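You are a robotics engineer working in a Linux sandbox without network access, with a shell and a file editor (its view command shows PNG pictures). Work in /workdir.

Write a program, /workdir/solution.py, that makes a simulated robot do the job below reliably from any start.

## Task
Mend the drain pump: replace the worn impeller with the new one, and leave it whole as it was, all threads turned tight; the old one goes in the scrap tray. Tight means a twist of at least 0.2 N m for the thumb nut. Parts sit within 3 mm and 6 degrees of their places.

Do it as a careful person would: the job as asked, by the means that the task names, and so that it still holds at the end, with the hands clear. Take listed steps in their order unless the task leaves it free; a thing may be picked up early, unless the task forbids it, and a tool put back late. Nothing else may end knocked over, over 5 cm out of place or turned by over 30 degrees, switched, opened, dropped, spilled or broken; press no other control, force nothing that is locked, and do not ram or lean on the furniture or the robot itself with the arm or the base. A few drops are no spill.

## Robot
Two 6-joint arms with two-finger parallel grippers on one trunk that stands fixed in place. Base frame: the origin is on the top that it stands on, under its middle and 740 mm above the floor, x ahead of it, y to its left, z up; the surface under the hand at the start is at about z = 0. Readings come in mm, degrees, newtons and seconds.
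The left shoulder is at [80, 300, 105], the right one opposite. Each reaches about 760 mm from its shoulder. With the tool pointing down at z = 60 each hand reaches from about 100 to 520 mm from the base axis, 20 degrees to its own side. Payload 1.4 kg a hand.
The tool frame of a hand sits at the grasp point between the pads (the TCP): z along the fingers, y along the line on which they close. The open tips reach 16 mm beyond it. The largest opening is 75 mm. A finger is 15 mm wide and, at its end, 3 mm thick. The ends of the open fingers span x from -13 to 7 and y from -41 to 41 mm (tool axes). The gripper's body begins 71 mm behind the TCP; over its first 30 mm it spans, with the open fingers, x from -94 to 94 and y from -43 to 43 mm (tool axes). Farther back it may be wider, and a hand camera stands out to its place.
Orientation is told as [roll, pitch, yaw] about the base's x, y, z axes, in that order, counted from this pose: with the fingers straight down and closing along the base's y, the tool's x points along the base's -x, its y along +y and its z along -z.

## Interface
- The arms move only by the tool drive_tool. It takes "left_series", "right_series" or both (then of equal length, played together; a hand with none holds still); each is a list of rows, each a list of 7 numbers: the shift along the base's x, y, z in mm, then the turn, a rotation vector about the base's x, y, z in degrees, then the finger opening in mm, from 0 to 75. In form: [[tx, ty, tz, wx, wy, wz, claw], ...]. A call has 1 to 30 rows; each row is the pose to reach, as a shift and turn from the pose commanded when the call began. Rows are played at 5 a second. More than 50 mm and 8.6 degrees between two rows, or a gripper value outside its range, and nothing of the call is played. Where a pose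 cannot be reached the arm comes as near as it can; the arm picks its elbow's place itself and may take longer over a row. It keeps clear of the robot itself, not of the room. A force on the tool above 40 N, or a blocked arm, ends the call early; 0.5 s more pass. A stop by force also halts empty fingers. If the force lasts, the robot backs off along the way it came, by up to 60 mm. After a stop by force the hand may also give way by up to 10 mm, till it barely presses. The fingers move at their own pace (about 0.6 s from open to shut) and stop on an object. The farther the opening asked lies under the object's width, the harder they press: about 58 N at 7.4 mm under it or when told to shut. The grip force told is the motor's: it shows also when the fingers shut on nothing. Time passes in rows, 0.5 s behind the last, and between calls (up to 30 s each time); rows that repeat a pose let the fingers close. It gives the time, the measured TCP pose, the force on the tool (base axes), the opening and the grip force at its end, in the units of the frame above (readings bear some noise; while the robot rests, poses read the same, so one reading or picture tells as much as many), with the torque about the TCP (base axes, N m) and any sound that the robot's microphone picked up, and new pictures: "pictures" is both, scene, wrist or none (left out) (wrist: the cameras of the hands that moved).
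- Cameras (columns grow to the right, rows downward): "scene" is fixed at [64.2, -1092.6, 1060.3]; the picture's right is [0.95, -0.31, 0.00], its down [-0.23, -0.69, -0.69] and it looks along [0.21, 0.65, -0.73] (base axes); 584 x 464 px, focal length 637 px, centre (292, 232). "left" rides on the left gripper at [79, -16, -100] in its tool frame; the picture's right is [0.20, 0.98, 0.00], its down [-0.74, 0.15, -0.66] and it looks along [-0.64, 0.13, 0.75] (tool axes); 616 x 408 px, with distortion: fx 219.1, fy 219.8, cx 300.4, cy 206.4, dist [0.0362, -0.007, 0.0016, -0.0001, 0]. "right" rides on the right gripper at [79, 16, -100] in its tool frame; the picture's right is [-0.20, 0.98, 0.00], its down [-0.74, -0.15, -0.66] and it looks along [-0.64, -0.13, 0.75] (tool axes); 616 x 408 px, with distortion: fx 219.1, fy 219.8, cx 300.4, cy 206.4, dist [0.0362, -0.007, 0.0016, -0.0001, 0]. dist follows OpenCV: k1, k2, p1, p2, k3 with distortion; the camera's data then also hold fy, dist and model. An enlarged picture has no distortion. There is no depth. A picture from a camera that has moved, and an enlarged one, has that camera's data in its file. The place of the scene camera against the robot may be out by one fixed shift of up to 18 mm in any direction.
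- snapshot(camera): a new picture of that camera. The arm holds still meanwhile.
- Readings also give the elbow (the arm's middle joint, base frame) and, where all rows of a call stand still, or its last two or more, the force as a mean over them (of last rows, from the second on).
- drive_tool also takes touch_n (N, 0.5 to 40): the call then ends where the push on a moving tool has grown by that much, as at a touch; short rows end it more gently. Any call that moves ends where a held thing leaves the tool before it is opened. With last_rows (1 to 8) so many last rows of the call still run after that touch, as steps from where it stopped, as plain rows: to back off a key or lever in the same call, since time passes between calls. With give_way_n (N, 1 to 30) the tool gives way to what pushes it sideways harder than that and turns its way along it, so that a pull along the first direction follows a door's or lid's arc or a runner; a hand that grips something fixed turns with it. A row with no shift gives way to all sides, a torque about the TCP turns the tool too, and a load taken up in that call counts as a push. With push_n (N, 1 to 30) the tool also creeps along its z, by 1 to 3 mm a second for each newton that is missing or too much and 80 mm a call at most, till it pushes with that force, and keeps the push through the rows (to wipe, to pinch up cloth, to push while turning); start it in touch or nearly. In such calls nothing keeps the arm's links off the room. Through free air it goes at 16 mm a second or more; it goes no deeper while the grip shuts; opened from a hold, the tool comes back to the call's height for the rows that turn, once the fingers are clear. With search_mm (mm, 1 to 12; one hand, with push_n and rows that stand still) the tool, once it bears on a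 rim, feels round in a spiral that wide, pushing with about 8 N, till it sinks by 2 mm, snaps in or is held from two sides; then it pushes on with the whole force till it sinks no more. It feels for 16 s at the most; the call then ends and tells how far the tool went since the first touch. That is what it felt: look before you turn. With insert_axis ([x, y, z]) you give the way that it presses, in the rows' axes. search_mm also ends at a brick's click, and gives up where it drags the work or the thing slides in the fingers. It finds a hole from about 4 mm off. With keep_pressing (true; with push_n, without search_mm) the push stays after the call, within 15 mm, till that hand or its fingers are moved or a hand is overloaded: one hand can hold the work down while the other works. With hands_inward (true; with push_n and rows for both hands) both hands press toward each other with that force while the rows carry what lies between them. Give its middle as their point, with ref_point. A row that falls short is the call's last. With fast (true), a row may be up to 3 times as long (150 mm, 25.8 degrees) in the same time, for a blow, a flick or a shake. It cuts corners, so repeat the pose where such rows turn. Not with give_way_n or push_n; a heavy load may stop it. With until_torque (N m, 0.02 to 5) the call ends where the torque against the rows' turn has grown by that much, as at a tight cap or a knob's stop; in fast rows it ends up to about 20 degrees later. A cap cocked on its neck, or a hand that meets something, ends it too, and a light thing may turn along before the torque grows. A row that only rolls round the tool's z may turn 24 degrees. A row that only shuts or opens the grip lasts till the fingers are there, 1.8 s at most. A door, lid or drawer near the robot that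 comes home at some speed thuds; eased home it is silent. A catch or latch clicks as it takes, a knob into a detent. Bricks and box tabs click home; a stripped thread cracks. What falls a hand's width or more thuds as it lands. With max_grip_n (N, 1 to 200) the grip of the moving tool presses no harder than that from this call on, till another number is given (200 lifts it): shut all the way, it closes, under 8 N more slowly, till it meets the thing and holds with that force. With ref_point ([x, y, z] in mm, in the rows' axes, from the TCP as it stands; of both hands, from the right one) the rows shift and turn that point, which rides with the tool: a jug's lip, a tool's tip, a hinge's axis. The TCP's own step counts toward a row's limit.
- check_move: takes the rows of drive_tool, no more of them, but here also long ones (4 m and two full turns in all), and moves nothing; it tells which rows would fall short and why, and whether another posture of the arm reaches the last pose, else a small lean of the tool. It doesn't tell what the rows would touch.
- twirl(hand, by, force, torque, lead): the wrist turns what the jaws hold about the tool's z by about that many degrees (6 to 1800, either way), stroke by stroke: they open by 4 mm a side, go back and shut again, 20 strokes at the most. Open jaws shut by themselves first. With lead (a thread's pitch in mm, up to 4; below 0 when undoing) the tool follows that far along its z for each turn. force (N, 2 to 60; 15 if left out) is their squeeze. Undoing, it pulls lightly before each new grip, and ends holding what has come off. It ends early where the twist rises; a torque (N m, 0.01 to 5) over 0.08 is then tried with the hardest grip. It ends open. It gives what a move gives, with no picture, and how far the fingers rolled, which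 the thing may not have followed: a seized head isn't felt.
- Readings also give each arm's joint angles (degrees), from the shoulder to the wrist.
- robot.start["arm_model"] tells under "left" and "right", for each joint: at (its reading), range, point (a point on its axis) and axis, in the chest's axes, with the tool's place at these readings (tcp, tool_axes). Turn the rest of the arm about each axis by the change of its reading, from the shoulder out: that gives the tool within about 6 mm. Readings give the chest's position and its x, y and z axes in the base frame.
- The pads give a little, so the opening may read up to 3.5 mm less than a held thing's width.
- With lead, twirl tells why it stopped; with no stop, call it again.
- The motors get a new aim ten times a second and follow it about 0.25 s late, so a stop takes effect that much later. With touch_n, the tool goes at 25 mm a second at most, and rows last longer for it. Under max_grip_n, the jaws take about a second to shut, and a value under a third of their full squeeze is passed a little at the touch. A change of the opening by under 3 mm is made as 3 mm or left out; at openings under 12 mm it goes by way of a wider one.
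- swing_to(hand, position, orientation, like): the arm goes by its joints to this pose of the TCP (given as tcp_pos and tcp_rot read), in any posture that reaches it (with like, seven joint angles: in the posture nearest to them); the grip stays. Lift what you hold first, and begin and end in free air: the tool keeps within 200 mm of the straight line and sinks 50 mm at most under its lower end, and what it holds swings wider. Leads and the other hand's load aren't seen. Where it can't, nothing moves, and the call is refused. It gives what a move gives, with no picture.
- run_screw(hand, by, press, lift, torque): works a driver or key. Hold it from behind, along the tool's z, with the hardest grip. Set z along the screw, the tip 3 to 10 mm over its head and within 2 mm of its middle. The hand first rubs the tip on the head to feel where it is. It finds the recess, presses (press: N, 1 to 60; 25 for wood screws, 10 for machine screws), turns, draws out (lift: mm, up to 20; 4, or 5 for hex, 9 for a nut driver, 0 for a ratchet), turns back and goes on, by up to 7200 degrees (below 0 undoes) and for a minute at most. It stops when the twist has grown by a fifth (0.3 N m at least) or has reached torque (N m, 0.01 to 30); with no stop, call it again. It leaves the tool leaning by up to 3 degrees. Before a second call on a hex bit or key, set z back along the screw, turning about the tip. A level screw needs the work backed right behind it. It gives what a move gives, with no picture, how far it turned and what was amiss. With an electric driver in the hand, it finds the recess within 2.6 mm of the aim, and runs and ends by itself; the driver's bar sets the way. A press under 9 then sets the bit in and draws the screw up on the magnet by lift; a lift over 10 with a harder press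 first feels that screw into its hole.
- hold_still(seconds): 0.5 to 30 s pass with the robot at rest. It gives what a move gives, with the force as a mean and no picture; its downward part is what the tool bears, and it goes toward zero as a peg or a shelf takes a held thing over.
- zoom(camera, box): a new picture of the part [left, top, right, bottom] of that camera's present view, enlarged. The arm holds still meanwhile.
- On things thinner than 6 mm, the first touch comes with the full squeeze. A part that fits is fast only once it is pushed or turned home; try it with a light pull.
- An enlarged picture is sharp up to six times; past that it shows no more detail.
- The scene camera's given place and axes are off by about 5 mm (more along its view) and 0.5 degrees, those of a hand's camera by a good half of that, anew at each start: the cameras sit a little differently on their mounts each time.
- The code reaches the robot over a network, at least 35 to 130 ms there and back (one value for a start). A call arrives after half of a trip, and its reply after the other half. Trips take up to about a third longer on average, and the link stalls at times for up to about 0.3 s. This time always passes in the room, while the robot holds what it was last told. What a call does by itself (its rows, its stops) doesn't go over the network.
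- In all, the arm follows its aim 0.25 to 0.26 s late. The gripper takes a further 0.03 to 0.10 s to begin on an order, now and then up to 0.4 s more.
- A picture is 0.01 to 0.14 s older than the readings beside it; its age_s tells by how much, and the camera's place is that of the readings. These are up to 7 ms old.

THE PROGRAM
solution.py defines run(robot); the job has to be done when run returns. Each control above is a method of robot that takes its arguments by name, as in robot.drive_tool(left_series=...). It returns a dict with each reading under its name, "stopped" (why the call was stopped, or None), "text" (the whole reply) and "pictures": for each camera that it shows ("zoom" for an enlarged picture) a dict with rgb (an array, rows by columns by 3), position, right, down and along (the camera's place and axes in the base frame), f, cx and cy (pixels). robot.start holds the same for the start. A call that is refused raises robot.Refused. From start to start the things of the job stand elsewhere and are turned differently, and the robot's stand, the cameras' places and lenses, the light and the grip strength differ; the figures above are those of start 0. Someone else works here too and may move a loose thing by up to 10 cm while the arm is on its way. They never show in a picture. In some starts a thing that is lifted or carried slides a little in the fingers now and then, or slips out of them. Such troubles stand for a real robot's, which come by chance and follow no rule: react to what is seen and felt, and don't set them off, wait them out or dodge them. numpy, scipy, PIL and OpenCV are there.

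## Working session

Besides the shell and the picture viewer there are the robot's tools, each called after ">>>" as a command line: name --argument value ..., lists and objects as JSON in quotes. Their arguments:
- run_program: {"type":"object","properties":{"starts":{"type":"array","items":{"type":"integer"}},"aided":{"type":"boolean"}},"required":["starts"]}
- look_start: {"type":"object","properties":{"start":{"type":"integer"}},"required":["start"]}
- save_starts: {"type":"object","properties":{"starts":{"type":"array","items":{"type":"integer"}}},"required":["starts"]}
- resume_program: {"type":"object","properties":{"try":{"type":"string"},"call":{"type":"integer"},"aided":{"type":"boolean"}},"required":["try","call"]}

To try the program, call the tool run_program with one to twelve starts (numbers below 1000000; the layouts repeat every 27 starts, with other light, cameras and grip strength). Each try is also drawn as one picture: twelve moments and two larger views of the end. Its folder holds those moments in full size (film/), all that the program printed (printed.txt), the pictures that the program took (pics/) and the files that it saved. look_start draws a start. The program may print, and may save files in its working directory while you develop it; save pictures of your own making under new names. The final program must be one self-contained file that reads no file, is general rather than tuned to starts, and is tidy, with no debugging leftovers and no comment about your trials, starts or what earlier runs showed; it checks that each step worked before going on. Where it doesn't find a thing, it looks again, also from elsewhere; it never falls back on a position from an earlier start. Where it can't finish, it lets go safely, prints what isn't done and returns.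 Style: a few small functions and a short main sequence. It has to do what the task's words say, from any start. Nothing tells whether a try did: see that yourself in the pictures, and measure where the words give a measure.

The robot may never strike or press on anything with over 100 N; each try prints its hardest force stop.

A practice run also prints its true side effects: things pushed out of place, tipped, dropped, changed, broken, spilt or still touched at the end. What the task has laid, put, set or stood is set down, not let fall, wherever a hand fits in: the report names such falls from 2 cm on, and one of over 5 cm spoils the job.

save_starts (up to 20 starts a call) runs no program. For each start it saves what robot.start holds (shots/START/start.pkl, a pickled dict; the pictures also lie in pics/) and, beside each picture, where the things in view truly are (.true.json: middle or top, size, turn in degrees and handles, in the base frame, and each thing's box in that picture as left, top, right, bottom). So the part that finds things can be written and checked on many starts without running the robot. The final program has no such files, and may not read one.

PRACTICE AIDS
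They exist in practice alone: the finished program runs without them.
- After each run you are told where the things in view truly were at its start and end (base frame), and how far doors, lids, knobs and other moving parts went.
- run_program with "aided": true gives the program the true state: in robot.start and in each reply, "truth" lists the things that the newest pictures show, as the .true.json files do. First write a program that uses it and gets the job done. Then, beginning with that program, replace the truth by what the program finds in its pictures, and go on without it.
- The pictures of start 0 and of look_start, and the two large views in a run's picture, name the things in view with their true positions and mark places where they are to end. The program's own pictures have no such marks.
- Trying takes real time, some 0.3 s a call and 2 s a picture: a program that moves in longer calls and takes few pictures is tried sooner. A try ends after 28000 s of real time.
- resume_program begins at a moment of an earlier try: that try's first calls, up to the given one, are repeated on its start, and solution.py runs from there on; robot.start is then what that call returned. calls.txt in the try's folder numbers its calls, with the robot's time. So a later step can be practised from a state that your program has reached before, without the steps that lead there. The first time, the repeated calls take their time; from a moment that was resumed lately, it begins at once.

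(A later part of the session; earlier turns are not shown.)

```bash
cd /workdir; ls -la; for f in src/*.py; do echo "=== $f"; cat $f; done
```

```text
total 68
drwxr-xr-x  9 agent agent  4096 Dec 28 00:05 .
drwxr-xr-x 22 root  root   4096 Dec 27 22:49 ..
drwxr-xr-x  2 agent agent  4096 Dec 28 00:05 __pycache__
drwxr-xr-x  2 agent agent  4096 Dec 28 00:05 dev
drwxr-xr-x  2 agent agent  4096 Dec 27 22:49 pics
drwxr-xr-x 27 agent agent  4096 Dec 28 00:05 runs
drwxr-xr-x 42 agent agent  4096 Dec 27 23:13 shots
-rw-r--r--  1 agent agent 23723 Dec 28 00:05 solution.py
drwxr-xr-x  2 agent agent  4096 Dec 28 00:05 src
drwxr-xr-x  3 agent agent  4096 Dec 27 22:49 start0
-rw-r--r--  1 agent agent   773 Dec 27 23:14 tab.py
=== src/10_geometry.py
"""Replace the impeller of a drain pump.

Poses are 4x4 matrices in the base frame (mm, degrees). The arms' readings are a little
off, so every grip and every fit is lined up by a hand camera: a solid model of the part
is laid on the edges in the picture, which gives its pose relative to the fingers.
"""
import itertools

import cv2
import numpy as np
from numpy.linalg import inv, norm
from scipy.ndimage import gaussian_filter1d
from scipy.spatial import ConvexHull
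from scipy.spatial.transform import Rotation


class Trouble(Exception):
    """A step did not work."""


# ---------------------------------------------------------------- geometry

DOWN = np.diag([-1.0, 1.0, -1.0])
UP = np.array([0.0, 0.0, 1.0])
GRIP = np.array([-2.0, 0.0, 9.0])      # where the pads hold a part, in the tool frame
SHOULDER = {"left": np.array([60.0, 300.0, 105.0]), "right": np.array([60.0, -300.0, 105.0])}
UPPER_ARM, FOREARM, ELBOW_BEND, WRIST_LINK = 264.1, 252.2, 13.76, 74.0
WRIST = np.array([-44.0, 0.0, -166.3])  # where the last two axes meet, in the tool frame
JOINT_RANGE = np.array([[-140, -80, 22, -85, 8, -114], [140, 110, 168, 85, 172, 114]])


def turn(vector):
    return Rotation.from_rotvec(np.radians(vector)).as_matrix()


def turn_between(start, end):
    return np.degrees(Rotation.from_matrix(end[:3, :3] @ start[:3, :3].T).as_rotvec())


def pose(position=(0, 0, 0), rotation=np.eye(3)):
    matrix = np.eye(4)
    matrix[:3, :3], matrix[:3, 3] = rotation, position
    return matrix


def upright(x=0.0, y=0.0, z=0.0, yaw=0.0):
    return pose((x, y, z), turn(UP * yaw))


def apply(frame, points):
    return np.asarray(points, float) @ frame[:3, :3].T + frame[:3, 3]


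def place_of(frame):
    return frame[:3, 3]


def bearing(vector):
    return np.degrees(np.arctan2(vector[1], vector[0]))


def yaw_of(frame):
    return bearing(frame[:3, 0])


def tilt_of(frame):
    return np.degrees(np.arccos(np.clip(frame[2, 2], -1, 1)))


def wrapped(angle, period=360.0):
    return (angle + period / 2) % period - period / 2


def raised(frame, height):
    return pose(UP * height) @ frame


def swung(frame, centre, vector):
    """The frame turned about a point."""
    rotation = turn(vector)
    return pose(centre - rotation @ centre, rotation) @ frame


def between(start, end, share):
    return pose(place_of(start) + share * (place_of(end) - place_of(start)),
                turn(share * turn_between(start, end)) @ start[:3, :3])


def gripping(point, yaw, lean):
    """Tool pose with the pads on a point; the fingers lean toward the bearing `yaw`."""
    rotation = turn(UP * yaw) @ turn([0, -lean, 0]) @ DOWN
    return pose(point - rotation @ GRIP, rotation)


def joint_angles(side, tool):
    """The six joint angles that give a tool pose; an outstretched arm if it is too far."""
    wrist = apply(tool, WRIST) - SHOULDER[side]
    swing = bearing(wrist)
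    x, _, z = (turn(UP * -swing) @ tool[:3, :3]).T
    pitch = np.arctan2(z[0], -z[2])
    out = norm(wrist[:2]) - 20 - WRIST_LINK * np.sin(pitch)
    up = wrist[2] + WRIST_LINK * np.cos(pitch)
    span = np.clip(np.hypot(out, up), 20, UPPER_ARM + FOREARM - 0.01)
    lift = np.degrees(np.arctan2(out, up) - np.arccos(
        (UPPER_ARM ** 2 + span ** 2 - FOREARM ** 2) / (2 * UPPER_ARM * span)))
    elbow = 180 + ELBOW_BEND - np.degrees(np.arccos(
        (UPPER_ARM ** 2 + FOREARM ** 2 - span ** 2) / (2 * UPPER_ARM * FOREARM)))
    back = -np.array([np.cos(pitch), 0, np.sin(pitch)])
    roll = np.degrees(np.arctan2(np.cross(back, x) @ z, back @ x))
    return np.array([swing, lift, elbow, 180 - np.degrees(pitch) - lift - elbow,
                     90 + np.degrees(np.arcsin(z[1])), roll])


def arm_frames(side, angles):
    """Frames of the upper arm, forearm, wrist link and tool; a link runs along its z."""
    swing, lift, elbow, bend, sway, roll = angles
    upper = pose(SHOULDER[side], turn(UP * swing)) @ pose((20, 0, 0), turn([0, lift, 0]))
    fore = upper @ pose(UP * UPPER_ARM, turn([0, elbow - ELBOW_BEND, 0]))
    link = fore @ pose(UP * FOREARM, turn([0, bend + ELBOW_BEND, 0]))
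    tool = link @ pose(UP * WRIST_LINK, turn([90 - sway, 0, 0]) @ turn(UP * roll)) @ pose(-WRIST)
    return upper, fore, link, tool


def joint_room(side, tool):
    """Degrees left to the nearest end of a joint's range; negative if out of reach."""
    angles = joint_angles(side, tool)
    return min((angles - JOINT_RANGE[0]).min(), (JOINT_RANGE[1] - angles).min())


=== src/20_shapes.py
# ---------------------------------------------------------------- models of the parts

# Lightness (logarithm), yellowness and redness; only steps between them are used.
LOOK_WEIGHT = np.array([1.0, 2.5, 2.5])
LOOKS = {name: np.array(look) * LOOK_WEIGHT for name, look in dict(
    bench=(4.85, -0.05, -0.06), brass=(4.5, 0.65, 0.17), bore=(3.5, 0.4, 0.15),
    grey=(4.75, 0, 0), black=(4.0, 0, 0), steel=(4.9, 0.02, 0.02), red=(4.3, 0.1, 0.5),
    white=(5.2, 0.06, 0.03), worn=(4.6, 0.25, 0.12), finger=(3.8, 0, 0)).items()}


class Solid:
    """A convex piece of a part."""

    def __init__(self, look, points, planes=None):
        self.look, self.points = look, np.array(points, float)
        self.planes = planes if planes is not None else np.unique(
            ConvexHull(self.points).equations.round(5), axis=0)


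def lathe(look, *rings, sides=32):
    """A round solid from (radius, height) pairs."""
    angles = np.arange(sides) * 2 * np.pi / sides
    return [Solid(look, [(r * np.cos(a), r * np.sin(a), z) for r, z in rings for a in angles])]


def block(look, xs, ys, zs):
    return [Solid(look, list(itertools.product(xs, ys, zs)))]


def placed(frame, solids):
    back = inv(frame)
    return [Solid(s.look, apply(frame, s.points), s.planes @ back) for s in solids]


def repeated(frames, solids):
    return [solid for frame in frames for solid in placed(frame, solids)]


def fingers(gap):
    tip = [(5.7, 0, 14.7), (-5.1, 0, 14.7), (5.7, 2.9, 14.7), (-5.1, 2.9, 14.7)]
    knee = [(5.6, 0.4, -9.9), (-28.7, 0.3, -9.9), (5.6, 7.3, -9.9), (-28.7, 3, -9.9)]
    root = [(7.2, 4, -45), (-48, 2.6, -45), (7.2, 18.3, -45), (-48, 4, -45)]
    return [Solid("finger", (np.array(piece) + (0, gap / 2, 0)) * (1, side, 1))
            for side in (1, -1) for piece in (tip + knee, knee + root)]


PALM = block("finger", (-94, 20), (-70, 70), (-100, -36))
PLATE_TOP, NUT_SEAT, STUD_TOP = 70.0, 90.0, 102.0
STUDS = [upright(yaw=angle) @ upright(56) for angle in (90, 210, 330)]
NUT = (lathe("brass", (12.7, 6.2), (12.7, 16.7), (11.7, 18)) + lathe("brass", (9, 0), (9, 6.5))
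       + lathe("bore", (3, 17), (3, 18.05), sides=16))
COVER = (lathe("grey", (39.1, 0), (39.1, 20.8), (34, 26.2))
         + lathe("grey", (15.8, 20), (16.7, 47), (15.8, 51.8))
         + lathe("black", (11.9, 50), (11.9, 51.85))
         + placed(pose(UP * 11.5, turn([90, 0, 0])), lathe("grey", (9.6, 30), (9.6, 72)))
         + repeated(STUDS, lathe("grey", (9.1, 0), (9.1, 20)) + block("grey", (-20, -6), (-4, 4), (0, 14))))
MOTOR = (lathe("black", (67.65, 63.8), (67.65, PLATE_TOP))
         + repeated(STUDS, lathe("steel", (3, PLATE_TOP), (3, 99), (1.5, STUD_TOP), sides=16)))


=== src/30_vision.py
# ---------------------------------------------------------------- fitting a model to a picture

class View:
    """A picture without distortion, with its camera."""

    def __init__(self, picture, correction=np.eye(4)):
        self.rgb, self.f = picture["rgb"], picture["f"]
        self.centre = np.array([picture["cx"], picture["cy"]]) - 0.5
        self.size = np.array(self.rgb.shape[1::-1])
        if "dist" in picture:
            lens, ideal = (np.array([[self.f, 0, self.centre[0]], [0, fy, self.centre[1]], [0, 0, 1]])
                           for fy in (picture["fy"], self.f))
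            self.rgb = cv2.undistort(self.rgb, lens, np.array(picture["dist"]), None, ideal)
        axes = np.array([picture["right"], picture["down"], picture["along"]]).T
        self.camera = pose(picture["position"], Rotation.from_matrix(axes).as_matrix()) @ correction
        r, g, b = cv2.split(cv2.GaussianBlur(self.rgb.astype(np.float32), (0, 0), 0.8))
        looks = np.dstack([np.log((r + g + b) / 3 + 10), (g - b) / (g + b + 20), (r - g) / (r + g + 20)])
        self.looks = (looks * LOOK_WEIGHT).astype(np.float32)

    def pixel(self, points):
        local = apply(inv(self.camera), points)
        return local[..., :2] / np.maximum(local[..., 2:], 1) * self.f + self.centre

    def ray(self, pixels):
        flat = (np.asarray(pixels, float) - self.centre) / self.f
        return np.concatenate([flat, np.ones_like(flat[..., :1])], -1) @ self.camera[:3, :3].T

    def shows(self, pixels, border=4):
        return ((pixels > border) & (pixels < self.size - 1 - border)).all(-1)


def first_hit(solids, eye, rays):
    """Index of the solid that each ray meets first, or -1."""
    depth, index = np.full(len(rays), np.inf), np.full(len(rays), -1)
    for number, solid in enumerate(solids):
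        slope = rays @ solid.planes[:, :3].T + 1e-12
        reach = -(solid.planes[:, :3] @ eye + solid.planes[:, 3]) / slope
        enter = np.where(slope < 0, reach, 0).max(1)
        hit = (enter < np.where(slope > 0, reach, np.inf).min(1)) & (enter < depth)
        depth[hit], index[hit] = enter[hit], number
    return index


def silhouette(view, solid, spacing=5):
    """Points along a solid's outline, with their outward normals in the picture."""
    pixels = view.pixel(solid.points)
    ring = cv2.convexHull(pixels.astype(np.float32), returnPoints=False)[:, 0]
    ring = np.append(ring, ring[0])
    sides = np.diff(pixels[ring], axis=0)
    lengths = norm(sides, axis=1)
    run = np.append(0, np.cumsum(lengths))
    stops = np.arange(spacing / 2, run[-1], max(spacing, run[-1] / 400))
    side = np.searchsorted(run, stops) - 1
    share = ((stops - run[side]) / lengths[side])[:, None]
    points = solid.points[ring[side]] * (1 - share) + solid.points[ring[side + 1]] * share
    return points, sides[side, ::-1] * (1, -1) / lengths[side, None]


def visible_edges(view, solids, others):
    """Outline points that can be seen, their normals, and the step in looks across them."""
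    outlines = [silhouette(view, solid) for solid in solids]
    owner = np.concatenate([np.full(len(points), i) for i, (points, _) in enumerate(outlines)])
    points, normals = (np.vstack(column) for column in zip(*outlines))
    shown = view.shows(view.pixel(points))
    points, normals, owner = points[shown], normals[shown], owner[shown]
    scene = solids + others
    inner, outer, beyond = (
        first_hit(scene, place_of(view.camera), view.ray(view.pixel(points) + offset * normals))
        for offset in (-0.7, 1.5, 4))
    looks = np.array([LOOKS[solid.look] for solid in scene] + [LOOKS["bench"]])
    steps = looks[outer] - looks[owner]
    at_finger = np.array([solid.look == "finger" for solid in scene] + [False])[outer]
    keep = ((inner == owner) & (norm(steps, axis=1) > 0.15) & ~at_finger
            & (looks[beyond] == looks[outer]).all(1))
    return points[keep], normals[keep], steps[keep]


def edge_response(view, pixels, normals, steps, reach):
    """How much of the expected step the picture has at each offset along each normal."""
    offsets = np.arange(-reach - 3, reach + 4)[None, :, None]
    at = (pixels[:, None] + normals[:, None] * offsets).astype(np.float32)
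    looks = cv2.remap(view.looks, at[..., 0], at[..., 1], cv2.INTER_LINEAR, borderMode=cv2.BORDER_REPLICATE)
    profile = (looks * steps[:, None]).sum(2) / (steps ** 2).sum(1, keepdims=True)
    return 3.2 * gaussian_filter1d(profile, 0.8, axis=1, order=1)[:, 3:-3]


def best_shift(view, pivot, response, slopes):
    """The shift of the whole model that meets the most edges."""
    reach = response.shape[1] // 2
    sight = pivot - place_of(view.camera)
    axes = np.array([view.camera[:3, 0] * 0.8, view.camera[:3, 1] * 0.8, sight / norm(sight)])
    line = np.linspace(-1, 1, 15) * reach * norm(sight) / view.f
    shifts = np.array(list(itertools.product(line, line, line[::2]))) @ axes
    widened = cv2.dilate(response.astype(np.float32), np.ones((1, 1 + 2 * (reach // 12)), np.uint8))
    widened = np.pad(np.minimum(widened, 0.6), ((0, 0), (1, 1)))
    columns = np.rint(shifts @ slopes.T).astype(int).clip(-reach - 1, reach + 1) + reach + 1
    return shifts[widened[np.arange(len(response)), columns].mean(1).argmax()]


def nearest_edges(response, expected, width):
    """Offset of the best edge near the expected one, and how far it can be trusted."""
    reach = response.shape[1] // 2
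    offsets = np.arange(1 - reach, reach)
    middle = response[:, 1:-1]
    peaks = np.where((middle >= response[:, 2:]) & (middle > response[:, :-2]), middle.clip(0), 0)
    best = (peaks ** 0.7 * np.exp(-((offsets - expected[:, None]) / width) ** 2 / 4.5)).argmax(1)
    before, peak, after = (response[np.arange(len(best)), best + i] for i in range(3))
    fraction = (before - after) / np.minimum(2 * (before - 2 * peak + after), -1e-6)
    return offsets[best] + fraction.clip(-0.5, 0.5), np.clip(2 * peak, 0, 1) * (peak > 0.12)


def fit(view, model, guess, others=(), slack=(5, 2)):
    """Pose of a model in a view, and the share of its outline that lies on edges there.

    `slack` tells how far (mm, degrees) the guess may be off; `others` may hide the model.
    """
    pivot = apply(guess, np.mean([solid.points.mean(0) for solid in model], 0))
    doubt = np.diag(1.0 / np.repeat(slack, 3) ** 2)
    widest = min(1.6 * slack[0] * view.f / norm(pivot - place_of(view.camera)), 90)
    total = np.zeros(6)

    def moved(change):
        return pose(change[:3]) @ swung(guess, pivot, change[3:])

    for reach in [int(r) for r in (widest, widest / 2.5, widest / 6) if r > 7] + [6, 4, 3]:
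        points, normals, steps = visible_edges(view, placed(moved(total), model), list(others))
        if len(points) < 15:
            return guess, 0.0
        pixels, local = view.pixel(points), apply(inv(moved(total)), points)
        slopes = np.array([((view.pixel(apply(moved(total + 0.01 * axis), local)) - pixels) * normals).sum(1)
                           for axis in np.eye(6)]).T / 0.01
        response = edge_response(view, pixels, normals, steps, reach)
        change = np.zeros(6)
        if reach > 7:
            change[:3] = best_shift(view, pivot + total[:3], response, slopes[:, :3])
        for width in (max(reach / 5, 2), max(reach / 10, 1.5), 1.5):
            offsets, trust = nearest_edges(response, slopes @ change, width)
            for _ in range(4):
                weights = 0.2 * trust / (1 + (2 * (offsets - slopes @ change) / width) ** 2) ** 2
                change = np.linalg.solve(slopes.T @ (slopes * weights[:, None]) + doubt,
                                         slopes.T @ (weights * offsets) - doubt @ total)
        total = total + change
    tolerance = max(1.5, 0.35 * view.f / norm(pivot - place_of(view.camera)))
    agree = (abs(offsets - slopes @ change) < tolerance) & (trust > 0.3)
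    mark(view, apply(moved(total), local), agree)  # dev
    return moved(total), agree.mean()


=== src/40_hand.py
# ---------------------------------------------------------------- a hand and its camera

STICTION = np.array([0.2, 0.3, 0.3, 0.35, 0.3, 0.35])  # degrees that a joint trails its command


class Hand:
    """One arm. `aim` is the pose last commanded, `tool` the pose last read."""

    def __init__(self, robot, side):
        self.robot, self.side, self.reply = robot, side, robot.start
        self.aim, self.claw = self.tool, 75.0
        self.lens = View(robot.start["pictures"][side])
        self.mount, self.correction = inv(self.tool) @ self.lens.camera, np.eye(4)
        self.calibrated = False

    def read(self, name):
        return np.array(self.reply[f"{self.side}_{name}"], float)

    @property
    def tool(self):
        rotation = Rotation.from_euler("xyz", self.read("tcp_rot"), degrees=True).as_matrix()
        return pose(self.read("tcp_pos"), rotation @ DOWN)

    @property
    def gap(self):
        return float(self.read("finger_gap"))

    def play(self, poses, claws=None, **options):
        """Drive through poses, one a row; tells why the call stopped early, if it did."""
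        claws = np.broadcast_to(self.claw if claws is None else claws, len(poses))
        rows, last = [], np.zeros(3)
        for target, claw in zip(poses, claws):
            short = turn_between(self.aim, target)
            last = min((short, short * (1 - 360 / max(norm(short), 1))), key=lambda way: norm(way - last))
            rows.append([float(v) for v in (*(place_of(target) - place_of(self.aim)), *last, claw)])
        self.reply = self.robot.drive_tool(**{f"{self.side}_series": rows}, **options)
        self.claw, stopped = claws[-1], self.reply["stopped"]
        self.aim = self.tool if stopped or "out of reach" in self.reply["text"] else poses[-1]
        trace(self, len(rows), options)  # dev
        return stopped

    def glide(self, target, claw=None, step=30.0, **options):
        """Go straight to a pose, `step` mm a row at most."""
        rows = 1 + int(max(norm(place_of(target) - place_of(self.aim)) / step,
                           norm(turn_between(self.aim, target)) / 8))
        rows = min(rows, 30)
        return self.play([between(self.aim, target, (i + 1) / rows) for i in range(rows)], claw, **options)

    def set_claw(self, claw):
        return self.play([self.aim], claw)

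    def approach(self, goal, **options):
        """Command what brings the reading to `goal`, allowing for each joint's friction."""
        wanted, now, aimed = (joint_angles(self.side, frame) for frame in (goal, self.tool, self.aim))
        way = np.sign(wanted - now)
        ahead = np.where(abs(wanted - now) > 0.06, way * np.maximum(STICTION, way * (aimed - now)), aimed - now)
        return self.glide(arm_frames(self.side, wanted + ahead)[-1], **options)

    def miss(self, goal):
        """How far the pads are from where `goal` puts them (mm, degrees)."""
        return norm(apply(goal, GRIP) - apply(self.tool, GRIP)), norm(turn_between(self.tool, goal))

    def settle(self, goal, tolerance=0.5, tries=3):
        for _ in range(tries):
            if max(self.miss(goal)) > tolerance:
                self.approach(goal)

    def body(self):
        return placed(self.tool, fingers(self.gap) + PALM)

    def look(self, point, radius):
        """An enlarged picture of a ball round a point."""
        self.lens.camera = self.tool @ self.mount @ self.correction
        size = self.lens.size
        depth = max(apply(inv(self.lens.camera), point)[2], 40)
        half = size * np.clip(radius * self.lens.f / depth / size[1], 1 / 12, 1 / 2)
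        middle = np.clip(self.lens.pixel(point), half, size - half)
        box = [int(round(v)) for v in (*(middle - half), *(middle + half))]
        reply = self.robot.zoom(camera=self.side, box=box)
        seen_truth(reply)  # dev
        return View(reply["pictures"]["zoom"], self.correction)

    def calibrate(self):
        """Learn from the open fingertips how the camera sits on its mount."""
        view = self.look(place_of(self.tool), 40)
        seen, quality = fit(view, fingers(self.gap), self.tool, placed(self.tool, PALM), (5, 0.2))
        note("calibrate", self.side, place_of(inv(self.tool) @ seen), quality)  # dev
        if quality > 0.8:
            self.correction = self.correction @ inv(view.camera) @ self.tool @ inv(seen) @ view.camera
            self.calibrated = True
```

```bash
cd /workdir; cat dev/build.sh; echo ======; cat dev/devtools.py; echo ======; cat dev/e8.py; echo =====; cat dev/mont.py; cat tab.py; ls runs
```

```text
#!/bin/bash
# build.sh [experiment]: dev build; build.sh final: clean build
cd /workdir
if [ "$1" = final ]; then cat src/*.py | grep -v '# dev$' > solution.py
else cat src/*.py dev/devtools.py ${1:+dev/$1.py} > solution.py; fi
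python3 -m py_compile solution.py
======
# ---- dev tools
import pickle, time
from PIL import Image
np.set_printoptions(precision=1, suppress=True, linewidth=220)
DEV = dict(n=0, view=None, truth=[], t0=time.time())
def note(*x):
    with open('log.txt', 'a') as f:
        print(*[round(float(v), 2) if isinstance(v, (float, np.floating)) else v for v in x], file=f)
def mark(view, points, agree):
    if DEV['view'] is not view:
        DEV['view'] = view; DEV['n'] += 1; DEV['im'] = view.rgb.copy()
    for u, g in zip(view.pixel(points), agree):
        cv2.circle(DEV['im'], (int(round(u[0])), int(round(u[1]))), 1, (0, 255, 0) if g else (255, 0, 255), -1)
    Image.fromarray(DEV['im']).save('fit%03d.jpg' % DEV['n'], quality=85)
def seen_truth(reply):
    DEV['truth'] = reply.get('truth', [])
def true(*names):
    return [(*[int(v) for v in x['centre']], int(x['yaw']), x['tilt']) for x in DEV['truth'] if x['name'] in names]
def trace(h, n, options):
    extra = ' | '.join(l for l in h.reply['text'].split('\n') if not l.startswith(('clock', 'left_', 'right_', 'chest', 'right joints allow', 'left joints allow')))
    note('    .', h.reply['clock'], h.side[0], n, h.read('tcp_pos'), 'lag', place_of(h.tool) - place_of(h.aim), 'F', h.read('force'), 'T', (h.read('ft_torque') * 100).astype(int), 'gap', h.gap, float(h.read('gripper_force')), options or '', extra)
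def euler(T): return Rotation.from_matrix(T[:3, :3]).as_euler('xyz', degrees=True)
def dump_hand(h): return dict(side=h.side, aim=h.aim, claw=h.claw, mount=h.mount, correction=h.correction, pic=dict(rgb=h.lens.rgb, f=h.lens.f, cx=h.lens.centre[0] + .5, cy=h.lens.centre[1] + .5, position=(0, 0, 0), right=(1, 0, 0), down=(0, 1, 0), along=(0, 0, 1)))
def load_hand(robot, d):
    h = Hand.__new__(Hand); h.__dict__.update(d); h.robot = robot; h.reply = robot.start; h.lens = View(d['pic']); h.calibrated = True; return h
======
def run(robot):
    t=[x for x in robot.start['truth'] if x['name']=='drain pump motor'][0]
    P=upright(*t['centre'][:2],0,t['yaw']); a=Hand(robot,'right')
    a.glide(raised(a.aim,30)); az=bearing(place_of(P)-SHOULDER['right'])
    a.glide(gripping(apply(P,(0,0,150)),az,10)); a.calibrate()
    heights=[0,0,0]
    def pump(skip=None): return MOTOR+placed(upright(z=70),COVER)+[s for i in range(3) if i!=skip and heights[i] is not None for s in placed(raised(STUDS[i],90+heights[i]),NUT)]
    P,q=fit(a.look(apply(P,(0,0,90)),85),pump(),P,a.body(),(15,4)); note(place_of(P),euler(P),q)
    for i in range(3):
        S=STUDS[i]; h=0; az=bearing(place_of(P@S)-SHOULDER['right']); start=az-95; sweep=200
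        goal=lambda ang,up=0: P@gripping(apply(S,UP*(103+h+up)),ang-yaw_of(P),10)
        def look():
            nonlocal P,h
            v=a.look(apply(P,place_of(S)*.6+UP*95),60)
            P,q=fit(v,pump(i),P,a.body()+placed(P@raised(S,90+h),NUT))
            N,q2=fit(v,NUT,P@raised(S,90+h),a.body()+placed(P,pump(i)),(2,.1)); rel=place_of(inv(P@raised(S,90))@N); h=rel[2]
            e=apply(P@S,UP*(103+h))-apply(a.tool,GRIP)
            note(DEV['n'],'q',q,q2,'nut',rel,'e',e,true('drain pump motor'),[x for x in true('thumb nut') if norm(np.array(x[:2])-place_of(N)[:2])<25],int(time.time()-DEV['t0']))
            return e
        a.glide(goal(start-12,35),40); a.glide(goal(start,20)); look()
        a.glide(goal(start-12)); a.glide(goal(start),38); offset=np.zeros(3)
        for k in range(26):
            e=look(); offset+=e*(.8 if k==0 else .4)
            path=[pose(offset+UP*an/360)@goal(start+an) for an in np.linspace(0,sweep,11)]
            back=[pose(offset+UP*sweep/360)@goal(start+an) for an in [*np.linspace(sweep,-10,11),0]]
            if h<5:
                a.play([path[0]]+path+[path[-1]]+back,[38]+[22.5]*12+[38]*12,fast=True)
            else:
                a.play([path[0]]+path+[path[-1]],[38]+[22.5]*12,fast=True); z=a.tool[2,3]
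                a.glide(raised(path[-1],6)); note('pull',a.tool[2,3]-z)
                a.glide(raised(path[-1],9)); note('pull',a.tool[2,3]-z)
                look()
                if a.tool[2,3]-z>4.5: break
                a.play([path[-1],path[-1]]+back,[22.5]*2+[38]*12,fast=True)
            h+=sweep/360
        break
    pickle.dump((dump_hand(a),P),open('state.pkl','wb'))
=====
import sys,glob
from PIL import Image
def mont(fs,out='/tmp/m.png',cols=3,scale=1.0):
    ims=[Image.open(f) if isinstance(f,str) else Image.fromarray(f) for f in fs]
    w=int(max(i.width for i in ims)*scale);h=int(max(i.height for i in ims)*scale)
    cols=min(cols,len(ims))
    im=Image.new('RGB',(w*cols,h*((len(ims)+cols-1)//cols)))
    for k,i in enumerate(ims):
        if scale!=1: i=i.resize((int(i.width*scale),int(i.height*scale)),Image.LANCZOS)
        im.paste(i,(w*(k%cols),h*(k//cols)))
    im.save(out)
if __name__=='__main__':
    mont(sys.argv[1:])
import json,pickle,numpy as np
for s in range(40):
    T={}
    for c in('scene','left','right'):
        for x in json.load(open(f'shots/{s}/pics/000_{c}.true.json'))['things']:
            T[x['name']]=x
    st=pickle.load(open(f'shots/{s}/start.pkl','rb'))
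    def f(n):
        x=T.get(n)
        return '%4d %4d %4d'%(x['centre'][0],x['centre'][1],x['yaw']) if x else '      -       '
    print('%2d'%s,'pump',f('drain pump motor'),'|imp',f('new impeller'),'|tray',f('scrap tray'),'|leaf',f('leaflet'),'|hose',f('coiled drain hose'),'|case',f('tool case'),'|L',np.round(st['left_tcp_pos']),'R',np.round(st['right_tcp_pos']), set(T)-{'drain pump motor','new impeller','scrap tray','leaflet','coiled drain hose','tool case','thumb nut','pump cover','pump scrap'} or '')
002_start1
004_start3
005_start0
006_start0
007_start1
007_start12
007_start14
007_start16
007_start18
007_start22
007_start25
007_start26
007_start4
007_start5
007_start7
007_start9
008_start1
009_start1
010_start1
011_start1
012_start1009
012_start118
012_start28
012_start58
013_start58
```

```bash
cd /workdir; python3 tab.py | cut -c1-190 | head -27; cat shots/1/pics/000_scene.true.json | head -c 2500; grep -v '^    \.' runs/013_start58/log.txt | tail -8; tail -5 runs/013_start58/calls.txt; nproc
```

```text
 0 pump  253 -267  -95 |imp  254 -454 -139 |tray  424 -205  -88 |leaf  663 -375  -76 |hose  460  260  -90 |case       -        |L [396. 295. 113.] R [ 398. -296.  119.] 
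 1 pump  290 -362  -47 |imp  466 -344 -158 |tray       -        |leaf       -        |hose  460  210  -90 |case  470 -830   -2 |L [396. 295. 112.] R [ 188. -625.  117.] 
 2 pump  216 -115  -18 |imp  479 -357 -171 |tray  430  -73  -22 |leaf  676 -241  -90 |hose  460  310  -90 |case  470 -730   -2 |L [397. 294. 108.] R [ 399. -295.  119.] 
 3 pump  387 -258 -119 |imp  402 -433   -9 |tray  310  -64  -87 |leaf       -        |hose  410  260  -90 |case  420 -780   -2 |L [397. 295. 118.] R [ 160. -542.  124.] 
 4 pump  215  -66  -72 |imp  215 -278  -96 |tray  402 -202  113 |leaf  681 -319  -89 |hose  460  310  -90 |case  470 -730   -2 |L [397. 295. 114.] R [ 396. -296.  120.] 
 5 pump  456 -314 -106 |imp  245 -280   28 |tray  395  -99 -111 |leaf       -        |hose  460  210  -90 |case  470 -830   -2 |L [396. 295. 114.] R [ 188. -629.  118.] 
 6 pump  455 -342  -77 |imp  282 -441   29 |tray       -        |leaf       -        |hose  460  210  -90 |case  470 -830   -2 |L [397. 295. 113.] R [ 185. -624.  121.] 
 7 pump  379 -368 -144 |imp  382 -564  -25 |tray  285 -120 -104 |leaf       -        |hose  460  210  -90 |case  470 -830   -2 |L [398. 294. 114.] R [ 164. -542.  127.] 
 8 pump  290 -397 -130 |imp  457 -404   27 |tray  344 -122  -88 |leaf       -        |hose  410  210  -90 |case  420 -830   -2 |L [398. 295. 113.] R [ 188. -629.  123.] 
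 9 pump  210  -64  -57 |imp  433   -3  -50 |tray  379  191 -116 |leaf  630 -126  -79 |hose  410  460  -90 |case  420 -580   -2 |L [396. 296. 113.] R [ 397. -296.  120.] 
10 pump  302  135   21 |imp  458  190  178 |tray  224  -88  -29 |leaf  379  359   -2 |hose       -        |case       -        |L [388. 220. 124.] R [ 398. -296.  126.] 
11 pump  389 -287  -89 |imp  415 -478  -22 |tray  365  -61  -81 |leaf  708 -359  -94 |hose  460  210  -90 |case       -        |L [395. 295. 120.] R [ 398. -290.  122.] {'worn impeller'}
12 pump  240  -88  -55 |imp  366 -333  -79 |tray  475  -25  -69 |leaf  692 -130  -96 |hose  460  410  -90 |case  470 -630   -2 |L [398. 295. 118.] R [ 398. -295.  128.] 
13 pump  202   23 -162 |imp  167 -186  140 |tray  425  126 -120 |leaf  425 -332 -126 |hose  686  247 -135 |case  -42 -495  -47 |L [393. 295. 119.] R [ 307. -296.  125.] 
14 pump  368 -318 -118 |imp  419 -577  163 |tray  307 -112 -121 |leaf       -        |hose  460  210  -90 |case  470 -830   -2 |L [399. 295. 108.] R [ 161. -539.  125.] 
15 pump  211 -102  -82 |imp  243 -465 -163 |tray  387 -217  -20 |leaf  600 -229  -86 |hose  360  310  -90 |case  370 -730   -2 |L [392. 296. 117.] R [ 394. -295.  123.] {'worn impeller'}
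16 pump  234  -61   17 |imp  458  137  107 |tray  302  163   19 |leaf  382  382    2 |hose       -        |case       -        |L [394. 295. 115.] R [ 397. -295.  119.] 
17 pump  329 -281  -96 |imp  310 -444  -39 |tray  397  -58  -94 |leaf  622 -405 -102 |hose  460  210  -90 |case       -        |L [397. 294. 118.] R [ 385. -221.  125.] 
18 pump  238 -155  -87 |imp  360 -432  119 |tray  441 -242  107 |leaf  672 -241  -90 |hose  410  310  -90 |case  420 -730   -2 |L [398. 295. 122.] R [ 399. -296.  126.] 
19 pump  345 -144 -149 |imp  300   79  113 |tray  567   34   97 |leaf  352 -363 -179 |hose       -        |case       -        |L [397. 295. 115.] R [ 393. -217.  121.] {'worn impeller'}
20 pump  316 -333 -137 |imp  333 -496   73 |tray  341  -94  -59 |leaf  670 -339  -79 |hose  460  210  -90 |case       -        |L [398. 295. 114.] R [ 393. -295.  120.] {'worn impeller'}
21 pump  353  137   -2 |imp  342  -22  -67 |tray  160  101  -23 |leaf  458  343   -4 |hose       -        |case       -        |L [388. 221. 120.] R [ 396. -296.  126.] 
22 pump  388 -309 -100 |imp  297 -539 -131 |tray  413 -125  -82 |leaf  635 -284  -87 |hose  460  210  -90 |case       -        |L [395. 295. 118.] R [ 397. -302.  124.] {'worn impeller'}
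23 pump  382 -119 -135 |imp  245  -20   56 |tray  330  144 -109 |leaf  431 -352 -135 |hose  686  247 -135 |case       -        |L [397. 295. 113.] R [ 387. -221.  120.] 
24 pump  279   35 -166 |imp  354 -143  116 |tray  560  -76 -176 |leaf  439 -342 -172 |hose       -        |case       -        |L [397. 295. 112.] R [ 387. -221.  119.] 
25 pump  386 -292  -60 |imp  188 -411  -53 |tray  361  -79 -109 |leaf       -        |hose  360  210  -90 |case  370 -830   -2 |L [398. 295. 110.] R [ 158. -540.  134.] 
26 pump  254  -76  -62 |imp  390 -239   -2 |tray  362  199 -117 |leaf  606   85 -104 |hose  410  460  -90 |case  420 -580   -2 |L [396. 295. 113.] R [ 397. -295.  119.] 
{"time_s": 0.0, "things": [{"name": "drain pump motor", "centre": [290.0, -362.0, 51.0], "size": [170.0, 136.0, 102.0], "yaw": -47.0, "tilt": 0, "foot_top_z": [0.0, 102.0], "box": [287, 176, 362, 244]}, {"name": "new impeller", "centre": [466.0, -344.0, 12.0], "size": [60.0, 60.0, 24.0], "yaw": -158.0, "tilt": 0, "foot_top_z": [0.0, 24.0], "box": [242, 189, 267, 208]}, {"name": "pump cover", "centre": [287.0, -365.0, 96.0], "size": [114.0, 137.0, 52.0], "yaw": -47.0, "tilt": 0, "foot_top_z": [70.0, 122.0], "box": [298, 171, 355, 206]}, {"name": "thumb nut", "centre": [330.0, -324.0, 99.0], "size": [26.0, 26.0, 18.0], "yaw": -47.0, "tilt": 0, "foot_top_z": [90.0, 108.0], "box": [296, 182, 308, 193]}, {"name": "thumb nut", "centre": [236.0, -346.0, 99.0], "size": [26.0, 26.0, 18.0], "yaw": -47.0, "tilt": 0, "foot_top_z": [90.0, 108.0], "box": [339, 187, 350, 199]}, {"name": "thumb nut", "centre": [303.0, -417.0, 99.0], "size": [26.0, 26.0, 18.0], "yaw": -47.0, "tilt": 0, "foot_top_z": [90.0, 108.0], "box": [323, 162, 335, 173]}, {"name": "pump scrap", "top": [266.0, -129.0, 4.0], "size": [114.0, 114.0], "yaw":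 -75.0}, {"name": "coiled drain hose", "centre": [460.0, 210.0, 39.0], "size": [192.0, 192.0, 77.0], "yaw": -90.0, "tilt": 0, "foot_top_z": [0.0, 77.0], "box": [63, 320, 172, 413]}, {"name": "tool case", "centre": [470.0, -830.0, 58.0], "size": [344.0, 154.0, 115.0], "yaw": -2.0, "tilt": 0, "foot_top_z": [0.0, 115.0], "box": [265, 46, 388, 130]}]}13 q 0.86 0.77 nut [-0.   0.3  5.1] e [0.8 0.9 1.2] [(216, -66, 51, -72, 0)] [(269, -49, 104, -100, 0)] 171
pull 0.5
pull 0.8
14 q 0.83 0.63 nut [ 0.1 -0.1  5.3] e [-0.8 -0.1  0.7] [(216, -66, 51, -72, 0)] [(269, -49, 104, 100, 0)] 191
15 q 0.86 0.78 nut [-0.1  0.4  5.6] e [-0.2 -0.4  2.3] [(216, -66, 51, -72, 0)] [(269, -49, 104, 100, 0)] 197
pull 6.1
pull 8.5
16 q 0.8 0.07 nut [-0.5 -0.2  5.7] e [-1.6 -0.1 -6.3] [(216, -66, 51, -72, 0)] [(270, -49, 114, -60, 0)] 215
34 77.6 s zoom
35 81.4 s drive_tool
36 82.2 s drive_tool
37 83.0 s drive_tool
38 83.1 s zoom
2
```

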